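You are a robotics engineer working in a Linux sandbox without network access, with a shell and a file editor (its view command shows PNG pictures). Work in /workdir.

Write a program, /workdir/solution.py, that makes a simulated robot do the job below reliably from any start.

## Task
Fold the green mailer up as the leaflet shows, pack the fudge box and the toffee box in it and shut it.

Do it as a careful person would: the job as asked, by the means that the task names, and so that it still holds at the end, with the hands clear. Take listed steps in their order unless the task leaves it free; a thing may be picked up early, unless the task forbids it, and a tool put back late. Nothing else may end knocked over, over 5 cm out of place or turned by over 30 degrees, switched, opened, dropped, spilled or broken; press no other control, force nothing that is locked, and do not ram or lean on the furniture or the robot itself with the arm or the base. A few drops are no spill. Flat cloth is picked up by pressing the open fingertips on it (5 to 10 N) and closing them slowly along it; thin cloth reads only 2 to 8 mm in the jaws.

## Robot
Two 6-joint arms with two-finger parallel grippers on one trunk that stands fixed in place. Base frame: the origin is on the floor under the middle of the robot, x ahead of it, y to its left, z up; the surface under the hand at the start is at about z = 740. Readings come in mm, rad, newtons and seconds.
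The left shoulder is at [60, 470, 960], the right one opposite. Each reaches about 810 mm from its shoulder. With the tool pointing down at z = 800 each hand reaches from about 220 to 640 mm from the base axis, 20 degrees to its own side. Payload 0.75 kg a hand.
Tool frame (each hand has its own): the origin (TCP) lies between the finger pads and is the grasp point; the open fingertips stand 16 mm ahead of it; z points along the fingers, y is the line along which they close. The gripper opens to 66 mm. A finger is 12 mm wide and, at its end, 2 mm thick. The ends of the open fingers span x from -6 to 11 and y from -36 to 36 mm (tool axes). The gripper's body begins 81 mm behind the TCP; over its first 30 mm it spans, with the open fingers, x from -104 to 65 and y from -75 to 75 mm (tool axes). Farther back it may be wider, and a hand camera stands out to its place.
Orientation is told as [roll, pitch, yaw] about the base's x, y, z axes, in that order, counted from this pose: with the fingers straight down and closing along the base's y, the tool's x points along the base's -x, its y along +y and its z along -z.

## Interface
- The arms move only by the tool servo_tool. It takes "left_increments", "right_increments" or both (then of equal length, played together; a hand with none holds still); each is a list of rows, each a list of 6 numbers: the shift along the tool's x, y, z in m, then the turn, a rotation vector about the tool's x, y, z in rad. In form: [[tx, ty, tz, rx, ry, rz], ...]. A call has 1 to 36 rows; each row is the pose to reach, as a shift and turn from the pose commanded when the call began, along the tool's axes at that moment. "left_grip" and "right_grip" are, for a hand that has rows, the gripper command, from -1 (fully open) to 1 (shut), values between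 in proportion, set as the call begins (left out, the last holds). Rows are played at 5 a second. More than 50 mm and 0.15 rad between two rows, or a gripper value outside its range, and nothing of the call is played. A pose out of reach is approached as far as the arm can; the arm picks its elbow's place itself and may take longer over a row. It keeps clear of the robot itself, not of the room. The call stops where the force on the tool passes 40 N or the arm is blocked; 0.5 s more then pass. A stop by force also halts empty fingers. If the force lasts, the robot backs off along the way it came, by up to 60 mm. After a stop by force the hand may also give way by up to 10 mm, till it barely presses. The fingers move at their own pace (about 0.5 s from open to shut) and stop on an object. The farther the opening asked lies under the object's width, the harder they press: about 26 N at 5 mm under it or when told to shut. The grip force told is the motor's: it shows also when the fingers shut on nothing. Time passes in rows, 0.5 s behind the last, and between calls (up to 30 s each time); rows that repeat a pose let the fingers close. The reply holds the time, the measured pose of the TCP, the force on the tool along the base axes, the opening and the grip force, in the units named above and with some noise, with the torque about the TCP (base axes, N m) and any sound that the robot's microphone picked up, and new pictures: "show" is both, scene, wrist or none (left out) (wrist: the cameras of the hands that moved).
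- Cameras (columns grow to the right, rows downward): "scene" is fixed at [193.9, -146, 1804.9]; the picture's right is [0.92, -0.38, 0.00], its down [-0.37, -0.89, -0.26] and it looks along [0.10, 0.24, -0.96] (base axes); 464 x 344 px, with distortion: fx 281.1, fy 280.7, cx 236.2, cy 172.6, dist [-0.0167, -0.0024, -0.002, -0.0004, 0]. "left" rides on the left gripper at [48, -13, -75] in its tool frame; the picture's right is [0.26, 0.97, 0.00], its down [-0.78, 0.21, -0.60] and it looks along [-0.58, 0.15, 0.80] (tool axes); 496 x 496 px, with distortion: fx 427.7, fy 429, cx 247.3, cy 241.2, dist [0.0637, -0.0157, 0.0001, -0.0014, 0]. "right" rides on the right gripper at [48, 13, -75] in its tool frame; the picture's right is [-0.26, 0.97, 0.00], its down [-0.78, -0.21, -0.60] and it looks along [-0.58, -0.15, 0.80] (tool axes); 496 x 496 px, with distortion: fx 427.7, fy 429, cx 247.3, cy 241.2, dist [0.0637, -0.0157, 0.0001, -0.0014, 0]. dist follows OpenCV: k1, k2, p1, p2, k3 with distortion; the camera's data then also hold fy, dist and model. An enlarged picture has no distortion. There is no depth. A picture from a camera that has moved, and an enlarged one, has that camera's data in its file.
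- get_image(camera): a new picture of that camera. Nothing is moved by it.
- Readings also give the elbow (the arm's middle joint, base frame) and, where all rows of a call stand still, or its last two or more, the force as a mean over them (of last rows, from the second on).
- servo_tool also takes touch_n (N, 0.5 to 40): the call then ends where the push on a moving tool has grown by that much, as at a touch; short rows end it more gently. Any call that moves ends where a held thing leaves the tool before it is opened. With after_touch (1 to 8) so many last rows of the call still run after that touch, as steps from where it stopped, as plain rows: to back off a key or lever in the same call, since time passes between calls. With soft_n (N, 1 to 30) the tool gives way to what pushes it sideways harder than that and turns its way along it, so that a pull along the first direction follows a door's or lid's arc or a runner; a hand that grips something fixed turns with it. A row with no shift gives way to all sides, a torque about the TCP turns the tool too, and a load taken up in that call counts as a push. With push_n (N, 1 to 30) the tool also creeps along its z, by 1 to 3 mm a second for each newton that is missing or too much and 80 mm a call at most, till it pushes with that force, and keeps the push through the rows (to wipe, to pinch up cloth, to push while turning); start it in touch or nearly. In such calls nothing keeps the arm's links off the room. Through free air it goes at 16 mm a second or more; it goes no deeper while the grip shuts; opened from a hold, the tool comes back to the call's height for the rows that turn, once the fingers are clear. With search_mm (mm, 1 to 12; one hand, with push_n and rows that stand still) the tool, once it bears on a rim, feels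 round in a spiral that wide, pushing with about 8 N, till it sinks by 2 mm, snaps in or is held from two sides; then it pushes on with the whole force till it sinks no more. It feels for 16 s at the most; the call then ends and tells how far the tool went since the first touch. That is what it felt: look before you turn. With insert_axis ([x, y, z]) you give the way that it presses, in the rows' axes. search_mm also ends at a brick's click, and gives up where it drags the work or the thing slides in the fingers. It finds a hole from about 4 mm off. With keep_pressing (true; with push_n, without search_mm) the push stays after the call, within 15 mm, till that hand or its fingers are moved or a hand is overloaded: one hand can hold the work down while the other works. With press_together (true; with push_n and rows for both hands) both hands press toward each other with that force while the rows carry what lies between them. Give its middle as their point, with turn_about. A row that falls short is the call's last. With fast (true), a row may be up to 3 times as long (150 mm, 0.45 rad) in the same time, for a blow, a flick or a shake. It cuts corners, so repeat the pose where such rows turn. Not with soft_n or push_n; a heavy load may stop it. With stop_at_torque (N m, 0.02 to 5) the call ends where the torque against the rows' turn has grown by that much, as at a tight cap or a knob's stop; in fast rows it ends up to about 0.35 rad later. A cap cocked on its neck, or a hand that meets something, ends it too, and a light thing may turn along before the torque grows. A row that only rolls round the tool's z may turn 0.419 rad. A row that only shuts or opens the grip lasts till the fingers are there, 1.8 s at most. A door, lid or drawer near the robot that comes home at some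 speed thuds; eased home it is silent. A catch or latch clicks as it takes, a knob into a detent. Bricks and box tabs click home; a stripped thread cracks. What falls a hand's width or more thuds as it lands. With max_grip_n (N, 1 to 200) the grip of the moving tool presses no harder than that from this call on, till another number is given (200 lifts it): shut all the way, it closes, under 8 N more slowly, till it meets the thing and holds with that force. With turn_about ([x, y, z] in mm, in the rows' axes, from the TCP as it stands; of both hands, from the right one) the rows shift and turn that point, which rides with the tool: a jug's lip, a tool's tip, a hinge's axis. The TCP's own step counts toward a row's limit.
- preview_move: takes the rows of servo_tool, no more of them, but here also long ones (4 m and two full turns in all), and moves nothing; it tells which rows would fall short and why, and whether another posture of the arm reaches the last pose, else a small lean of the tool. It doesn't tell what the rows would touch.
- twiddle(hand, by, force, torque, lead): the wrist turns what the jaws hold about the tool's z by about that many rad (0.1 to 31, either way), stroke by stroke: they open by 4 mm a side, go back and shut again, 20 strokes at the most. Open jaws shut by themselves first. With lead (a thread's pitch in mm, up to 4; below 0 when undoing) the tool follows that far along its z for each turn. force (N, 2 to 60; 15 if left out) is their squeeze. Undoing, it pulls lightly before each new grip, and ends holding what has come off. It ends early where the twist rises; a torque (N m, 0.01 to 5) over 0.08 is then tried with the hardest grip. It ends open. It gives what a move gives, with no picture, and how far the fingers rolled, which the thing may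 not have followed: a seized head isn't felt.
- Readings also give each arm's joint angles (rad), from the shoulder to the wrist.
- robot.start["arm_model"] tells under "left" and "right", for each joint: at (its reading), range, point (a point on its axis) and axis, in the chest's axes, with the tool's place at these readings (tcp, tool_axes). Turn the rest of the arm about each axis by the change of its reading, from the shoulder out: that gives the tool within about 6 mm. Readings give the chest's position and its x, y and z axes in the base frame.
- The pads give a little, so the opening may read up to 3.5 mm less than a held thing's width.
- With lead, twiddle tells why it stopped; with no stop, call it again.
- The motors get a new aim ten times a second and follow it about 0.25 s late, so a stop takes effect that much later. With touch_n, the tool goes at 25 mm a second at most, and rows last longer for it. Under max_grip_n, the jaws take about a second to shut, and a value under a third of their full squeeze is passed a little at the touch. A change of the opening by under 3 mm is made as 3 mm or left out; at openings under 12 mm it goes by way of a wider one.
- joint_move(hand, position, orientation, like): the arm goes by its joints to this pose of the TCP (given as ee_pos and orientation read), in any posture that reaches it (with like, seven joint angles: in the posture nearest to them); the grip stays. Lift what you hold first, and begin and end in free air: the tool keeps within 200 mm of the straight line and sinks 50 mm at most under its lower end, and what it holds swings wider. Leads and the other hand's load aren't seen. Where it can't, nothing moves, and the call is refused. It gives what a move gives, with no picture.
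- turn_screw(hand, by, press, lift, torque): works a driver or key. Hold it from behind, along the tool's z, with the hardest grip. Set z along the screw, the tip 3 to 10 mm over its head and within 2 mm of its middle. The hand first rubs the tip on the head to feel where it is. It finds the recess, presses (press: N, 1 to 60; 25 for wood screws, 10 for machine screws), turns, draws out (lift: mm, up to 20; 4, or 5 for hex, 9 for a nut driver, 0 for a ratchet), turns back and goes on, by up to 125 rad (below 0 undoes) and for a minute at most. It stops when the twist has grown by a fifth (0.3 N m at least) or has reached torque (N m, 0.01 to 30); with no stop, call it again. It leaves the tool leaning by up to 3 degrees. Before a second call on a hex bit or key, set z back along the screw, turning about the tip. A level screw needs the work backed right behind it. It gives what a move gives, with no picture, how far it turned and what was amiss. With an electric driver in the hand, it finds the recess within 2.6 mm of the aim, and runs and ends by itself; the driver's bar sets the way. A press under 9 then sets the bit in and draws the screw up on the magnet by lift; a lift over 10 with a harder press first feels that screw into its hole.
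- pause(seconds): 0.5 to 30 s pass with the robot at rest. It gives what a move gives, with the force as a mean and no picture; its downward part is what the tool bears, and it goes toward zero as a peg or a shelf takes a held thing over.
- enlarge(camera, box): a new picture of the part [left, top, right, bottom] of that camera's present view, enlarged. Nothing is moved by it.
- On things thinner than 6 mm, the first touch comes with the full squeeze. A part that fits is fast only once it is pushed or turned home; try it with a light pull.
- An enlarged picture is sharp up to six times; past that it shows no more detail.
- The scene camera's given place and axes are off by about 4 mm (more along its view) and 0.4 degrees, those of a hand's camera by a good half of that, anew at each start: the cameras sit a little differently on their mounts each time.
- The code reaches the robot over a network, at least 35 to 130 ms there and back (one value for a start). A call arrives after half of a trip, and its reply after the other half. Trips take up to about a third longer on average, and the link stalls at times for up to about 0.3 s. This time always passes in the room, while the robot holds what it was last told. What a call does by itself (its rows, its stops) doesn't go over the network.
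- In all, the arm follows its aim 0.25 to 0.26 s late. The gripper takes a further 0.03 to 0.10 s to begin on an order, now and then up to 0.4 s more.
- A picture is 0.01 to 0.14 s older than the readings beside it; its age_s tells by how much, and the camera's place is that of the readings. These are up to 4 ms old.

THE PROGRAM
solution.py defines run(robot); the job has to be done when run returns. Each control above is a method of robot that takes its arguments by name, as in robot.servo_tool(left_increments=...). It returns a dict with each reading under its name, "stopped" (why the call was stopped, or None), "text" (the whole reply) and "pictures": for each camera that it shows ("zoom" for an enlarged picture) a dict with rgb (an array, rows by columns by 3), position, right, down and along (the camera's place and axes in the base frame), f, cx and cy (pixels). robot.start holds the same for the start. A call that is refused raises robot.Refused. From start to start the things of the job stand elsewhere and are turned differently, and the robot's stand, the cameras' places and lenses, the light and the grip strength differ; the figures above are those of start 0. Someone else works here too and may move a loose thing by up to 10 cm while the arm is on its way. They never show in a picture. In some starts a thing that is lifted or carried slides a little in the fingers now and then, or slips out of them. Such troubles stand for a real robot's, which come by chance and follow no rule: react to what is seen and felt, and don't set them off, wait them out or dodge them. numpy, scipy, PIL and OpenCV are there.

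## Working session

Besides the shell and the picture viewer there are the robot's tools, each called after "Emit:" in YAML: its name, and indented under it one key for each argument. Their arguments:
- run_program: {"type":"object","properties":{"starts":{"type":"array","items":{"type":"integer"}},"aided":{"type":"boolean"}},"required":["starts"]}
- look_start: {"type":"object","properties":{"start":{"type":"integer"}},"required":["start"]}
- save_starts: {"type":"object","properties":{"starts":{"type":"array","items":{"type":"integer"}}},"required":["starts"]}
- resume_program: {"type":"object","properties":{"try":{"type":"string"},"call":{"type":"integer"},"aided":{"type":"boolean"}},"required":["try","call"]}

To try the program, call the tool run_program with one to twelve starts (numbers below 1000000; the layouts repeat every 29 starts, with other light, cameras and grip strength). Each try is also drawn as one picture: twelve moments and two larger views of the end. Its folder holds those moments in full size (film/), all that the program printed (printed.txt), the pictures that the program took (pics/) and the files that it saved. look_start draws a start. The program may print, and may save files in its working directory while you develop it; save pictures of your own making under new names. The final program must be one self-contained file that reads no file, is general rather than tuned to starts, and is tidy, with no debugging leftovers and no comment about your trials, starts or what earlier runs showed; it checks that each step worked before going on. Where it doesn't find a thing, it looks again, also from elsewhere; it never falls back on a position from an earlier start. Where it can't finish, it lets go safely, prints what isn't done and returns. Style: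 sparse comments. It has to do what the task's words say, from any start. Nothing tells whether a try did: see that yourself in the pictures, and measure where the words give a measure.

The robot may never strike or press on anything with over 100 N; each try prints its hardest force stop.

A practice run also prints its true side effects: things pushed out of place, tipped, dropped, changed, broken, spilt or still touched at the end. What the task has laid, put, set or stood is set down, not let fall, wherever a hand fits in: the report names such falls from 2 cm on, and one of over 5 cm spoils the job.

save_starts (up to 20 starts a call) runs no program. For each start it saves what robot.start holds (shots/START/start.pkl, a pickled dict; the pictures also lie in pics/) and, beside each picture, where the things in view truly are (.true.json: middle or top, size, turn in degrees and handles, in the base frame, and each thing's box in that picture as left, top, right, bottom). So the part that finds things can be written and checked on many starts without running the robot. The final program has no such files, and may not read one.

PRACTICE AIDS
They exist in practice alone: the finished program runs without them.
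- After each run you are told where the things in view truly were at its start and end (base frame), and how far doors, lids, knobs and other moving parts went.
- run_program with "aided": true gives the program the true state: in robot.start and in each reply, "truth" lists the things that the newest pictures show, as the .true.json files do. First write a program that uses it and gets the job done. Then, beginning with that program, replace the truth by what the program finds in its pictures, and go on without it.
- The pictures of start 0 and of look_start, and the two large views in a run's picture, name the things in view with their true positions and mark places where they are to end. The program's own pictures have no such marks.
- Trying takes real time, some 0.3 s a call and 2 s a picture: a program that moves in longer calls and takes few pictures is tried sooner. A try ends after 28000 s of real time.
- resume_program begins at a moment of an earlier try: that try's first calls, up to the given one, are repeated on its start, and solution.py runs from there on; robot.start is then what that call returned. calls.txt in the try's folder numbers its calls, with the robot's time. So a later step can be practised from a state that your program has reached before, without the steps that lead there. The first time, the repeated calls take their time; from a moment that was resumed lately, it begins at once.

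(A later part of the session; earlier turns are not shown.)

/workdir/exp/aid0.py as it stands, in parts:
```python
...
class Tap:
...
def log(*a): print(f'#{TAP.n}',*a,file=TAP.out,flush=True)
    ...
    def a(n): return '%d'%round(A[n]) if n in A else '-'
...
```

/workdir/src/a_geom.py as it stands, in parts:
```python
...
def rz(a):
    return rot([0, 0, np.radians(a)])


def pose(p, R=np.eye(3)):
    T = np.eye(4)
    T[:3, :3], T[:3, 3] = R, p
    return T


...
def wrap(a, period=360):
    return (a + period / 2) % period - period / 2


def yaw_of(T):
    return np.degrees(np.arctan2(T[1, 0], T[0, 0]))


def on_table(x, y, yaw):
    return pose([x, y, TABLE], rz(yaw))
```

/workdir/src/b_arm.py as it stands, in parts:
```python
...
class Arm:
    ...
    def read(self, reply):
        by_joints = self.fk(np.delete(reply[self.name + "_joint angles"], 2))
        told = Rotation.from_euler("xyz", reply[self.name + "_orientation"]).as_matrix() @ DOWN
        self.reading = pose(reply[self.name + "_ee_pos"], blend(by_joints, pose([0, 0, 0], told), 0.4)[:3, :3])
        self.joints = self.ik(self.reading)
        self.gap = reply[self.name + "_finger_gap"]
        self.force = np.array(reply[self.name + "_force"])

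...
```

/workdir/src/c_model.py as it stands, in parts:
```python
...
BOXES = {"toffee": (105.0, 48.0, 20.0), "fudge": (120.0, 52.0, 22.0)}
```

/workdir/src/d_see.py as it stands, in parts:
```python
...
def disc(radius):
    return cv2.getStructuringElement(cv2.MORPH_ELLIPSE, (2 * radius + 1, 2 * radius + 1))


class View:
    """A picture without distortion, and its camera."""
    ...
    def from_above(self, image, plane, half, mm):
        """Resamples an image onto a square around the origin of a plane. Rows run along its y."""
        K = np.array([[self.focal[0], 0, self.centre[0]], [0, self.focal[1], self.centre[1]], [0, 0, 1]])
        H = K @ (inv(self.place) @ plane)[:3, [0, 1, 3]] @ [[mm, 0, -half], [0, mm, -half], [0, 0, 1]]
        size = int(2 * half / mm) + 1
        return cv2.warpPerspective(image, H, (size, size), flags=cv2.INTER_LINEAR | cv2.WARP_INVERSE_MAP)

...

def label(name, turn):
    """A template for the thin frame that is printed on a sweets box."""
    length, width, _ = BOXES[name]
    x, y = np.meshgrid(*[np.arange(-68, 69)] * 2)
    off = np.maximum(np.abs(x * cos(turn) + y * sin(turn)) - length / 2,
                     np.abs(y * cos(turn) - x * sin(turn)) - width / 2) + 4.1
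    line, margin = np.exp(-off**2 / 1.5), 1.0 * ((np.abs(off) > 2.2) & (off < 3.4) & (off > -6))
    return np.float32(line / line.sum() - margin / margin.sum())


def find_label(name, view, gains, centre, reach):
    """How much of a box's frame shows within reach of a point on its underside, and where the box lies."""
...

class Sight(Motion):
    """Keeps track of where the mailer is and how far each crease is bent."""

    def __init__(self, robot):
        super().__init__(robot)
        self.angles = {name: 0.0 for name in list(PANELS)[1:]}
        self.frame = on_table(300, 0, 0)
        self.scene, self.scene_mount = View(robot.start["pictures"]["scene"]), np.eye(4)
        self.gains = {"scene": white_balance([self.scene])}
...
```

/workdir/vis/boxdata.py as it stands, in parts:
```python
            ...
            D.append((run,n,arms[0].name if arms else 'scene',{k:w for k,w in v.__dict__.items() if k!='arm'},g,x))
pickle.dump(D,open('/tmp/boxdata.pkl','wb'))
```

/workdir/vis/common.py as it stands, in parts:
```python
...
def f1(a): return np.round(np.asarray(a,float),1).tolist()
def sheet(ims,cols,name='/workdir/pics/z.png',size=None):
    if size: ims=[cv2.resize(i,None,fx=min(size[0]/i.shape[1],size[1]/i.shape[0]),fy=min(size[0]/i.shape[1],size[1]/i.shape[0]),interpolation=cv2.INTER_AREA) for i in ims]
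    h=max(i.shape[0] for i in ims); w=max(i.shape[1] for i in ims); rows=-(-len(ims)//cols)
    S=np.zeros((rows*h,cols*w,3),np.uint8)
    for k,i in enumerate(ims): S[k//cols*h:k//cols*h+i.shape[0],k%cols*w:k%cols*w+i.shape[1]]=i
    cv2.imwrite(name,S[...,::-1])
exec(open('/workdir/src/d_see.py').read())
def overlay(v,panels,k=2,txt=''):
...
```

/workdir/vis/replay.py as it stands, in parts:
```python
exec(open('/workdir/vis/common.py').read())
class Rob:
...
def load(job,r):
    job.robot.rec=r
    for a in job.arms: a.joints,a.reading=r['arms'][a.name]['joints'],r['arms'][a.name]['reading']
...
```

```bash
cd /workdir; cat vis/data.py vis/replay.py vis/all.sh; export OMP_NUM_THREADS=1 OPENBLAS_NUM_THREADS=1; cat > /tmp/b1.py <<'E'
exec(open('/workdir/vis/common.py').read())
D=pickle.load(open('/tmp/boxdata.pkl','rb')); ims=[]
for run,n,cam,d,g,x in D:
    v=View.__new__(View); v.__dict__.update(d)
    top=on_table(*x['centre'][:2],x['yaw'])@pose([0,0,x['centre'][2]-740+BOXES[n][2]/2])
    im=np.uint8((v.from_above(v.rgb*g,top,90,0.8)).clip(0,255)); cv2.putText(im,f'{run[4:]} {cam}',(2,12),0,.4,(255,255,255)); ims.append(im)
print(len(ims)); sheet(ims[:48],8)
E
python3 /tmp/b1.py
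```

```text
import pickle,glob,cv2,numpy as np
def looks(run):
    out=[]; f=open(f'/workdir/runs/{run}/looks.pkl','rb')
    try:
        while 1: out.append(pickle.load(f))
    except EOFError: pass
    return out
def pic(p): return dict({k:v for k,v in p.items() if k!='png'},rgb=cv2.imdecode(p['png'],1))
exec(open('/workdir/vis/common.py').read())
class Rob:
    def __init__(s,start): s.start=pickle.load(open(f'/workdir/shots/{start%29}/start.pkl','rb'))
    def get_image(s,camera): return dict(pictures={camera:pic(s.rec['pics'][camera])})
    def enlarge(s,camera,box): return dict(pictures=dict(zoom=pic(s.rec['pics']['zoom'])))
def load(job,r):
    job.robot.rec=r
    for a in job.arms: a.joints,a.reading=r['arms'][a.name]['joints'],r['arms'][a.name]['reading']
def views_of(job,r):
    load(job,r); return [job.mailer_view()]+[job.hand_view(a).mark(job.gains.get(a.name,1)) for a in job.arms if a.name in r['pics'] and not r['arms'][a.name]['holding']]
DOUBT={}
def replay(run,show=(),quiet=False,upto=999):
    L=looks(run); job=Sight(Rob(int(run.split('start')[1]))); A={}; cal=[]; G=np.eye(4); ims=[]; last=None; errs=[]; told={}
    for i,r in enumerate(L[:upto]):
        M_,A_=true_state(r['truth']); A.update(A_); t=time.time()
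        if r['kind']=='cal':
            load(job,r); cal+=[job.hand_view(a) for a in job.arms]
        if r['kind']!='look': continue
        if M_ is not None: M=M_
        if i==0:
            job.scene=View(pic(r['pics']['scene'])); job.gains['scene']=white_balance([job.scene]); job.frame=search(job.scene.mark(job.gains['scene']),job.frame,job.angles,280,range(-180,180,4))
        elif np.abs(r['frame']-last).max()>.01: job.frame=G@r['frame']
        V=views_of(job,r); last=M
        if cal:
            for a in job.arms: job.gains[a.name]=white_balance([v for v in cal if v.arm is a])
            for v in cal: v.mark(job.gains[v.arm.name])
            z,q=job.adjust([V[0]],cal); cal=[]; G=job.frame@inv(M)
            print(i,'CAL',f1(z[9:15]),f1(z[21:27]),round(np.median(q),2),'gauge',f1(job.frame[:2,3]-M[:2,3]),f1(yaw_of(G)),round(time.time()-t,1)); continue
        if i==0: V=V[:1]
        ex=dict(r['expected'])
        if r['angles']['front']==15: job.angles['front']=15
        if 'back' in ex and r['step']=='the back wall': ex={'lid':job.angles['lid'],'left wing':job.angles['left wing'],**ex}
        if 'left back ear' in ex and 'right back ear' in ex: ex.update({'left back ear':-12,'right back ear':-12})
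        if 'left front ear' in ex and 'right front ear' in ex: ex.update({'left front ear':-8,'right front ear':-8})
        if i in DOUBT: ex={**{n:job.angles[n] for n in job.angles if DOUBT[i] in n},**ex}
        job.track(V,ex)
        E=inv(G@M)@job.frame; bad={n:(round(job.angles[n]),round(A_[n])) for n in A_ if n in job.angles and abs(job.angles[n]-A_[n])>(3 if n in('back','lid') else 4 if n=='front' else 8) and (n not in told or abs(told[n]-job.angles[n]+A_[n])>3)}
        told.update({n:a-b for n,(a,b) in bad.items()})
        errs.append([*E[:2,3],yaw_of(E)])
        if not quiet or bad or norm(E[:2,3])>2.5 or abs(yaw_of(E))>1: print(i,r['step'][4:16],f1(errs[-1]),{n.replace('left ','L').replace('right ','R'):v for n,v in bad.items()},[n for n in r['expected']][:1],round(time.time()-t,1))
        if i in show: ims+=[overlay(v,placed(job.frame,job.angles),2 if k==0 else 2.8,str(i)) for k,v in enumerate(V)]
    e=np.array(errs[8:] or errs); print(run,'rms',f1(np.sqrt((e**2).mean(0))),'max',f1(np.abs(e).max(0)))
    if ims: sheet(ims,3,size=(620,465))
    return job
if __name__=='__main__':
    replay(sys.argv[1],eval(sys.argv[2]) if len(sys.argv)>2 else (),len(sys.argv)>3)
#!/bin/bash
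export OMP_NUM_THREADS=1 OPENBLAS_NUM_THREADS=1
echo "$@" | tr ' ' '\n' | xargs -P2 -I{} sh -c 'python3 /workdir/vis/replay.py {} "()" q > /tmp/rp_{}.txt 2>&1'
for r in "$@"; do cut -c1-190 /tmp/rp_$r.txt; done
47
```

View /workdir/pics/z.png

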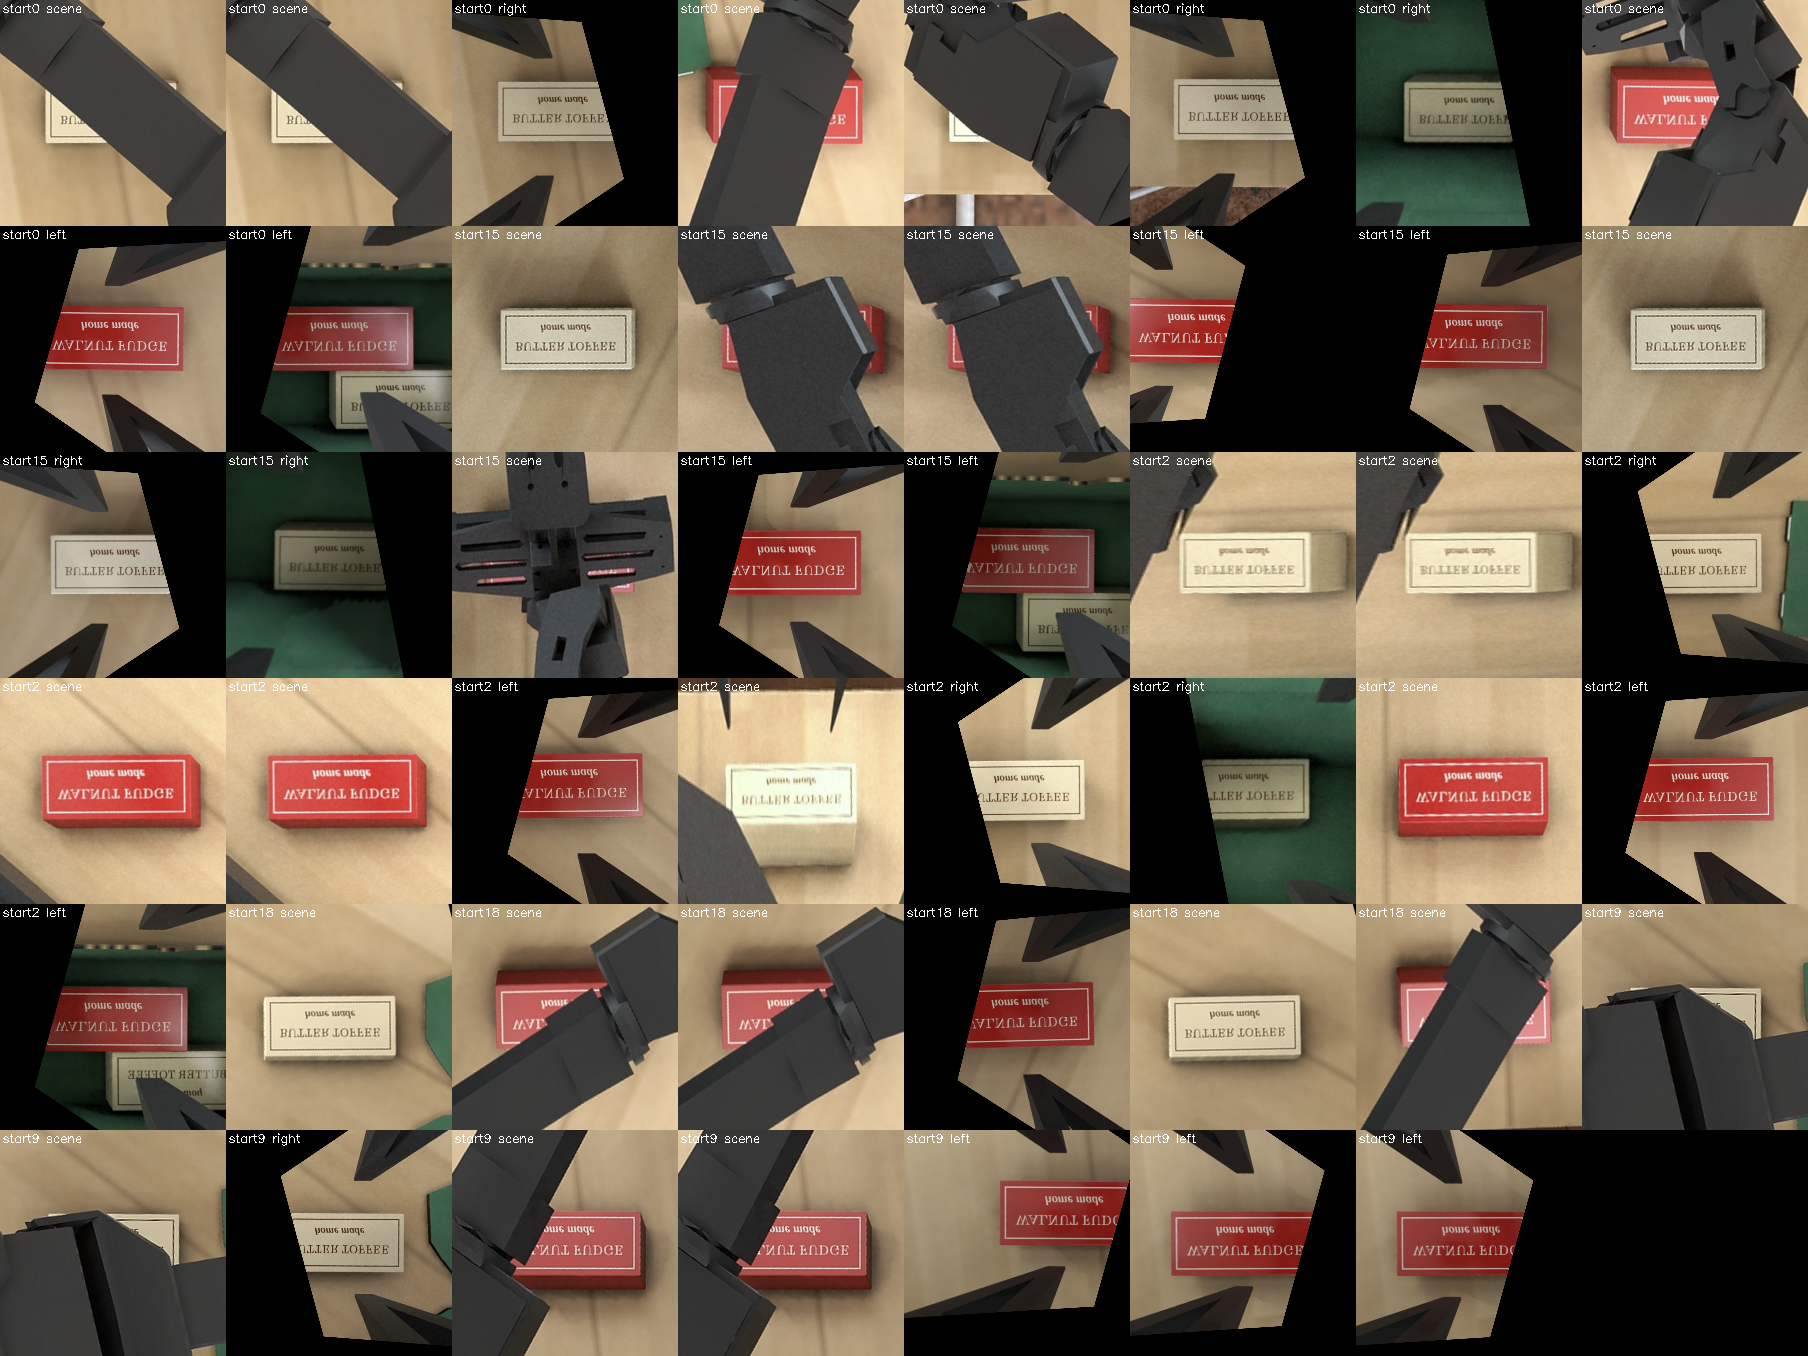

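```bash
cd /workdir; export OMP_NUM_THREADS=1 OPENBLAS_NUM_THREADS=1; cat > /tmp/b2.py <<'E'
exec(open('/workdir/vis/common.py').read())
D=pickle.load(open('/tmp/boxdata.pkl','rb'))
for k in (10,15,16,24,25,33,37,3,2,8,13,18,20,23,26,30,36,41,45):
    run,n,cam,d,g,x=D[k]
    v=View.__new__(View); v.__dict__.update(d)
    top=on_table(*x['centre'][:2],x['yaw'])@pose([0,0,x['centre'][2]-740+BOXES[n][2]/2])
    im=v.from_above(v.rgb*g,top,80,0.25)[...,1]; s=1 if n=='fudge' else -1
    ax=np.arange(im.shape[0])*.25-80
    py=im[:,abs(ax)<25].mean(1)*s; px=im[abs(ax)<15].mean(0)*s
    def pk(p,c):
        r=p-np.maximum(np.roll(p,10),np.roll(p,-10)); r[abs(ax-c)>5]=-99; return ax[r.argmax()],r.max()
    L,W,_=BOXES[n]; a,b,c,e=pk(py,W/2-5),pk(py,5-W/2),pk(px,L/2-4),pk(px,4-L/2)
    print(k,run,n,cam,'w',a[0]-b[0],round(a[1]),round(b[1]),'l',c[0],e[0],c[0]-e[0],round(c[1]),round(e[1]))
E
python3 /tmp/b2.py
```

```text
10 068_start15 toffee scene w 38.0 105 105 l 48.75 -47.25 96.0 97 105
15 068_start15 toffee scene w 38.0 108 106 l 48.75 -47.25 96.0 96 104
16 068_start15 toffee right w 37.5 90 105 l 43.75 -46.0 89.75 0 69
24 068_start2 fudge scene w 40.75 136 133 l 57.25 -52.25 109.5 138 117
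25 068_start2 fudge scene w 40.75 136 134 l 57.25 -52.25 109.5 138 117
33 068_start18 toffee scene w 33.0 19 13 l 46.5 -45.75 92.25 15 10
37 068_start18 toffee scene w 33.25 17 11 l 47.0 -53.5 100.5 14 23
3 068_start0 fudge scene w 43.5 0 0 l 52.75 -57.0 109.75 117 123
2 068_start0 toffee right w 37.75 96 92 l 43.5 -49.5 93.0 0 79
8 068_start0 fudge left w 40.25 138 139 l 52.0 -61.0 113.0 120 0
13 068_start15 fudge left w 49.75 0 27 l 51.0 -51.5 102.5 0 20
18 068_start15 fudge scene w 44.5 0 -2 l 51.0 -58.5 109.5 12 14
20 068_start15 fudge left w 40.75 84 89 l 57.25 -61.0 118.25 61 0
23 068_start2 toffee right w 37.75 111 109 l 49.25 -53.5 102.75 84 0
26 068_start2 fudge left w 40.5 130 142 l 58.0 -61.0 119.0 108 0
30 068_start2 fudge scene w 40.5 133 131 l 58.5 -51.0 109.5 133 146
36 068_start18 fudge left w 40.25 99 97 l 57.0 -61.0 118.0 111 0
41 063_start9 toffee right w 37.25 121 130 l 47.75 -53.5 101.25 103 0
45 063_start9 fudge left w 40.5 124 120 l 56.0 -53.25 109.25 0 91
```

```bash
cd /workdir; export OMP_NUM_THREADS=1 OPENBLAS_NUM_THREADS=1; python3 - <<'E'
s=open('src/d_see.py').read()
a,b=s.index('def label(name'),s.index('class Sight')
s=s[:a]+'''def find_label(name, view, centre, reach):
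    """Looks for a sweets box near a point by the thin frame on its top. Returns how much of that shows, and where."""
    length, width, height = BOXES[name]
    red, green, blue = cv2.split(cv2.GaussianBlur(view.rgb * view.gains, (0, 0), 0.5) + 6)
    shade = np.log(green) * (-1 if name == "fudge" else 1)
    paper = red > 1.5 * green if name == "fudge" else (red < 1.3 * green) & (red > 0.93 * green) & (red > blue)
    image = cv2.merge([shade, np.float32(paper)])

    def match(turn):
        top = pose(np.add(centre, [0, 0, height]), rz(turn))
        shade, paper = cv2.split(view.from_above(image, top, reach + 60, 1))
        score = 0
        for axis, span, run in ((0, 0.781 * width, 0.913 * length), (1, 0.913 * length, 0.781 * width)):
            depth = np.minimum(np.roll(shade, 3, axis), np.roll(shade, -3, axis)) - shade
            ink = np.tanh(np.maximum(8 * depth - 0.3, 0)) * np.roll(paper, 3, axis) * np.roll(paper, -3, axis)
            line = cv2.blur(ink, (int(run / 2) * 2 - 1, 1)[::1 - 2 * axis])
            score += sum(shift(line, np.roll([0, s * span / 2], axis), mode="nearest", order=1)
                         for s in (1, -1)) * (0.3, 0.2)[axis]
        y, x = np.unravel_index(np.argmax(cv2.GaussianBlur(score[60:-60, 60:-60], (0, 0), 0.7)), (2 * reach + 1,) * 2)
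        return score[y + 60, x + 60], turn, x - reach, y - reach

    rough = max(map(match, range(0, 180, 3)))[1]
    score, turn, x, y = max(map(match, rough + np.arange(-2, 2.1, 0.5)))
    return score, pose(centre, rz(turn)) @ pose([x, y, 0])


'''+s[b:]
s=s.replace('''            score += sum(shift(line, np.roll([0, s * span / 2], axis), mode="nearest", order=1)
                         for s in (1, -1)) * (0.3, 0.2)[axis]
''','''            half = round(span / 2)
            score += (np.roll(line, half, axis) + np.roll(line, half - round(span), axis)) * (0.3, 0.2)[axis]
''')
open('src/d_see.py','w').write(s)
E
cat > /tmp/b3.py <<'E'
exec(open('/workdir/vis/common.py').read())
D=pickle.load(open('/tmp/boxdata.pkl','rb'))
for k,(run,n,cam,d,g,x) in enumerate(D):
    v=View.__new__(View); v.__dict__.update(d); v.gains=g; t=time.time()
    c=np.array([x['centre'][0]+10,x['centre'][1]-7,x['centre'][2]-BOXES[n][2]/2]); o=[m for m in BOXES if m!=n][0]
    s,T=find_label(n,v,c,80); t=time.time()-t; s2,_=find_label(o,v,c,80)
    print(k,run[4:],n,cam,round(s,2),f1(T[:2,3]-x['centre'][:2]),f1(wrap(yaw_of(T)-x['yaw'],180)),'other',round(s2,2),round(t,1))
E
python3 /tmp/b3.py
```

```text
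0 start0 toffee scene 0.27 [2.9, -7.5] 2.0 other 0.0 0.2
1 start0 toffee scene 0.27 [2.9, -7.5] 2.0 other 0.0 0.2
2 start0 toffee right 0.68 [1.4, 1.6] 0.0 other 0.0 0.3
3 start0 fudge scene 0.5 [-2.3, -1.5] 0.0 other 0.22 0.2
4 start0 toffee scene 0.24 [10.7, 13.5] -49.0 other 0.0 0.3
5 start0 toffee right 0.45 [2.9, 2.9] 0.5 other 0.0 0.3
6 start0 toffee right 0.65 [-0.8, -0.6] 0.0 other 0.0 0.2
7 start0 fudge scene 0.56 [-1.3, -1.1] 0.5 other 0.22 0.2
8 start0 fudge left 0.75 [-2.3, -1.5] 1.0 other 0.27 0.3
9 start0 fudge left 0.55 [0.1, 0.2] 0.0 other 0.73 0.3
10 start15 toffee scene 0.98 [-1.2, -0.4] 0.0 other 0.0 0.3
11 start15 fudge scene 0.13 [-5.4, -1.6] -3.0 other 0.07 0.3
12 start15 fudge scene 0.13 [-5.4, -1.6] -3.0 other 0.09 0.3
13 start15 fudge left 0.64 [11.3, 35.9] 0.5 other 0.33 0.3
14 start15 fudge left 0.7 [-3.4, -2.5] 0.5 other 0.3 0.3
15 start15 toffee scene 0.98 [-1.2, -0.4] 0.0 other 0.0 0.3
16 start15 toffee right 0.73 [-1.7, 0.9] 0.0 other 0.0 0.3
17 start15 toffee right 0.66 [-3.9, -0.9] 0.5 other 0.0 0.3
18 start15 fudge scene 0.04 [-4.0, 9.9] -3.5 other 0.16 0.2
19 start15 fudge left 0.73 [-3.0, -2.0] 0.0 other 0.28 0.3
20 start15 fudge left 0.72 [-3.0, -1.9] 0.5 other 0.78 0.3
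21 start2 toffee scene 0.77 [0.8, 0.8] -0.5 other 0.0 0.2
22 start2 toffee scene 0.77 [0.8, 0.8] -0.5 other 0.0 0.1
23 start2 toffee right 0.64 [0.7, 0.7] 0.0 other 0.0 0.3
24 start2 fudge scene 0.99 [4.7, -0.9] -1.0 other 0.2 0.2
25 start2 fudge scene 0.99 [4.7, -0.9] -1.0 other 0.19 0.2
26 start2 fudge left 0.64 [5.3, -0.2] -0.5 other 0.37 0.3
27 start2 toffee scene 0.63 [0.1, 2.1] -0.5 other 0.0 0.1
28 start2 toffee right 0.69 [2.1, 0.1] -0.5 other 0.0 0.3
29 start2 toffee right 0.62 [1.4, 0.5] 0.0 other 0.0 0.2
30 start2 fudge scene 1.0 [4.0, -2.0] 0.0 other 0.23 0.2
31 start2 fudge left 0.7 [4.0, -1.9] -0.5 other 0.34 0.2
32 start2 fudge left 0.67 [2.2, 0.3] 0.0 other 0.76 0.2
33 start18 toffee scene 0.96 [-10.2, -1.7] -0.5 other 0.0 0.2
34 start18 fudge scene 0.41 [4.5, -2.2] -0.5 other 0.16 0.2
35 start18 fudge scene 0.41 [4.5, -2.2] -0.5 other 0.16 0.2
36 start18 fudge left 0.7 [1.5, -1.6] -1.5 other 0.21 0.3
37 start18 toffee scene 0.94 [-10.2, -1.8] -1.0 other 0.0 0.2
38 start18 fudge scene 0.41 [6.1, -2.9] -2.0 other 0.1 0.2
39 start9 toffee scene 0.31 [2.9, 6.5] -2.0 other 0.0 0.3
40 start9 toffee scene 0.32 [3.7, 4.9] 1.5 other 0.0 0.2
41 start9 toffee right 0.68 [-0.2, -0.7] 0.5 other 0.01 0.2
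42 start9 fudge scene 0.64 [-0.9, -0.3] 0.0 other 0.2 0.2
43 start9 fudge scene 0.64 [-0.9, -0.3] 0.0 other 0.21 0.2
44 start9 fudge left 0.7 [-47.7, 17.7] 0.5 other 0.34 0.2
45 start9 fudge left 0.76 [-1.8, -1.4] 0.0 other 0.45 0.2
46 start9 fudge left 0.7 [-1.9, -0.4] 0.0 other 0.47 0.2
```

```bash
cd /workdir; export OMP_NUM_THREADS=1 OPENBLAS_NUM_THREADS=1; python3 - <<'E'
s=open('src/d_see.py').read()
a,b=s.index('def find_label(name'),s.index('class Sight')
s=s[:a]+'''def find_label(name, view, centre, reach):
    """Seeks a sweets box near a point by the thin frame on its top. Tells how much of that shows, and where."""
    length, width, height = BOXES[name]
    shade = np.log(cv2.GaussianBlur(view.rgb[..., 1], (0, 0), 0.5) + 6) * (-1 if name == "fudge" else 1)
    image = np.dstack([shade, view.rgb * view.gains])

    def match(turn):
        flat = view.from_above(image, pose(np.add(centre, [0, 0, height]), rz(turn)), reach + 60, 1)
        shade, (red, green, blue) = flat[..., 0], cv2.split(cv2.blur(flat[..., 1:], (7, 7)))
        paper = red > 1.3 * green if name == "fudge" else (red < 1.3 * green) & (red > 0.93 * green) & (red > blue)
        score = 0
        for axis, span, run in ((0, 0.781 * width, 0.913 * length), (1, 0.913 * length, 0.781 * width)):
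            depth = np.minimum(np.roll(shade, 3, axis), np.roll(shade, -3, axis)) - shade
            ink = cv2.dilate(np.tanh(np.maximum(8 * depth - 0.3, 0)) * paper, disc(1))
            line, half = cv2.blur(ink, (int(run / 2) * 2 - 1, 1)[::1 - 2 * axis]), round(span / 2)
            score += (np.roll(line, half, axis) + np.roll(line, half - round(span), axis)) * (0.3, 0.2)[axis]
        _, score, _, (x, y) = cv2.minMaxLoc(cv2.GaussianBlur(score, (0, 0), 0.7)[60:-60, 60:-60])
        return score, turn, x - reach, y - reach

    rough = max(map(match, range(0, 180, 3)))[1]
    score, turn, x, y = max(map(match, rough + np.arange(-2, 2.1, 0.5)))
    return score, pose(centre, rz(turn)) @ pose([x, y, 0])


'''+s[b:]
open('src/d_see.py','w').write(s)
E
python3 /tmp/b3.py | awk '{printf "%s | ", $0; if (NR%2==0) print ""}'
```

```text
0 start0 toffee scene 0.32 [24.2, 33.6] -88.5 other 0.0 0.4 | 1 start0 toffee scene 0.32 [24.2, 33.6] -88.5 other 0.0 0.4 | 
2 start0 toffee right 0.7 [1.4, 1.6] 0.0 other 0.0 0.4 | 3 start0 fudge scene 0.53 [-1.3, -1.2] 0.0 other 0.25 0.4 | 
4 start0 toffee scene 0.3 [-15.7, 53.5] -86.5 other 0.07 0.5 | 5 start0 toffee right 0.67 [3.8, 2.9] 1.0 other 0.2 0.5 | 
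6 start0 toffee right 0.66 [-0.8, -0.6] 0.0 other 0.0 0.5 | 7 start0 fudge scene 0.56 [-2.2, -1.4] 0.5 other 0.32 0.5 | 
8 start0 fudge left 0.75 [-2.3, -1.5] 1.0 other 0.1 0.5 | 9 start0 fudge left 0.7 [0.1, 0.2] 0.0 other 0.77 0.5 | 
10 start15 toffee scene 0.98 [-1.2, -0.4] 0.0 other 0.0 0.4 | 11 start15 fudge scene 0.22 [-4.6, -2.4] -2.0 other 0.2 0.4 | 
12 start15 fudge scene 0.22 [-4.5, -2.2] -2.5 other 0.19 0.5 | 13 start15 fudge left 0.64 [11.3, 35.9] 0.5 other 0.1 0.5 | 
14 start15 fudge left 0.7 [-3.5, -2.7] 1.0 other 0.2 0.5 | 15 start15 toffee scene 0.98 [-1.2, -0.4] 0.0 other 0.0 0.5 | 
16 start15 toffee right 0.72 [-1.7, 0.9] 0.0 other 0.05 0.5 | 17 start15 toffee right 0.67 [-3.9, -0.8] 0.0 other 0.0 0.4 | 
18 start15 fudge scene 0.2 [-5.3, -11.1] -3.5 other 0.37 0.4 | 19 start15 fudge left 0.73 [-3.0, -2.1] 0.5 other 0.13 0.4 | 
20 start15 fudge left 0.72 [-3.0, -1.9] 0.5 other 0.78 0.3 | 21 start2 toffee scene 0.84 [0.8, 0.8] -0.5 other 0.0 0.2 | 
22 start2 toffee scene 0.83 [0.8, 0.8] -0.5 other 0.0 0.2 | 23 start2 toffee right 0.67 [-0.1, 25.7] 0.0 other 0.0 0.3 | 
24 start2 fudge scene 0.99 [4.6, -1.0] 0.0 other 0.19 0.3 | 25 start2 fudge scene 0.99 [4.6, -1.0] 0.0 other 0.19 0.3 | 
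26 start2 fudge left 0.68 [5.4, -0.2] -1.0 other 0.16 0.3 | 27 start2 toffee scene 0.68 [0.2, 2.2] -1.0 other 0.06 0.2 | 
28 start2 toffee right 0.69 [2.1, 0.1] -0.5 other 0.05 0.3 | 29 start2 toffee right 0.65 [1.4, 0.5] 0.0 other 0.0 0.2 | 
30 start2 fudge scene 0.99 [4.0, -1.9] -0.5 other 0.13 0.2 | 31 start2 fudge left 0.74 [4.0, -1.9] -0.5 other 0.18 0.4 | 
32 start2 fudge left 0.76 [2.2, -0.7] 0.0 other 0.8 0.3 | 33 start18 toffee scene 0.97 [-10.2, -1.7] -0.5 other 0.0 0.2 | 
34 start18 fudge scene 0.45 [3.3, -2.5] -2.0 other 0.21 0.3 | 35 start18 fudge scene 0.45 [3.3, -2.5] -2.0 other 0.21 0.2 | 
36 start18 fudge left 0.7 [1.5, -1.7] -1.0 other 0.14 0.3 | 37 start18 toffee scene 0.97 [-10.2, -1.8] -1.0 other 0.0 0.4 | 
38 start18 fudge scene 0.52 [6.0, -3.0] -1.5 other 0.13 0.5 | 39 start9 toffee scene 0.39 [2.3, 5.7] -2.0 other 0.01 0.3 | 
40 start9 toffee scene 0.42 [-50.7, -10.4] 76.5 other 0.01 0.3 | 41 start9 toffee right 0.69 [0.4, 0.1] 0.5 other 0.0 0.5 | 
42 start9 fudge scene 0.64 [-0.9, -0.3] 0.0 other 0.36 0.5 | 43 start9 fudge scene 0.64 [-0.9, -0.3] 0.0 other 0.35 0.5 | 
44 start9 fudge left 0.71 [-47.7, 17.7] 0.5 other 0.18 0.5 | 45 start9 fudge left 0.76 [-1.7, -1.3] -0.5 other 0.17 0.5 | 
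46 start9 fudge left 0.7 [-0.9, -0.3] 0.0 other 0.14 0.5 | 
```

```bash
cd /workdir; export OMP_NUM_THREADS=1 OPENBLAS_NUM_THREADS=1; cat > /tmp/b4.py <<'E'
exec(open('/workdir/vis/common.py').read())
D=pickle.load(open('/tmp/boxdata.pkl','rb')); ims=[]
for k in (23,5,40,0):
    run,n,cam,d,g,x=D[k]
    v=View.__new__(View); v.__dict__.update(d); v.gains=g
    c=np.array([x['centre'][0]+10,x['centre'][1]-7,x['centre'][2]-BOXES[n][2]/2])
    s,T=find_label(n,v,c,80); top=T@pose([0,0,BOXES[n][2]])
    im=np.uint8((v.from_above(v.rgb*g,top,100,0.5)).clip(0,255)); cv2.rectangle(im,(200-96,200-38),(200+96,200+38),(0,0,255),1); ims.append(im)
sheet(ims,4)
E
python3 /tmp/b4.py
```

```text
(no output)
```

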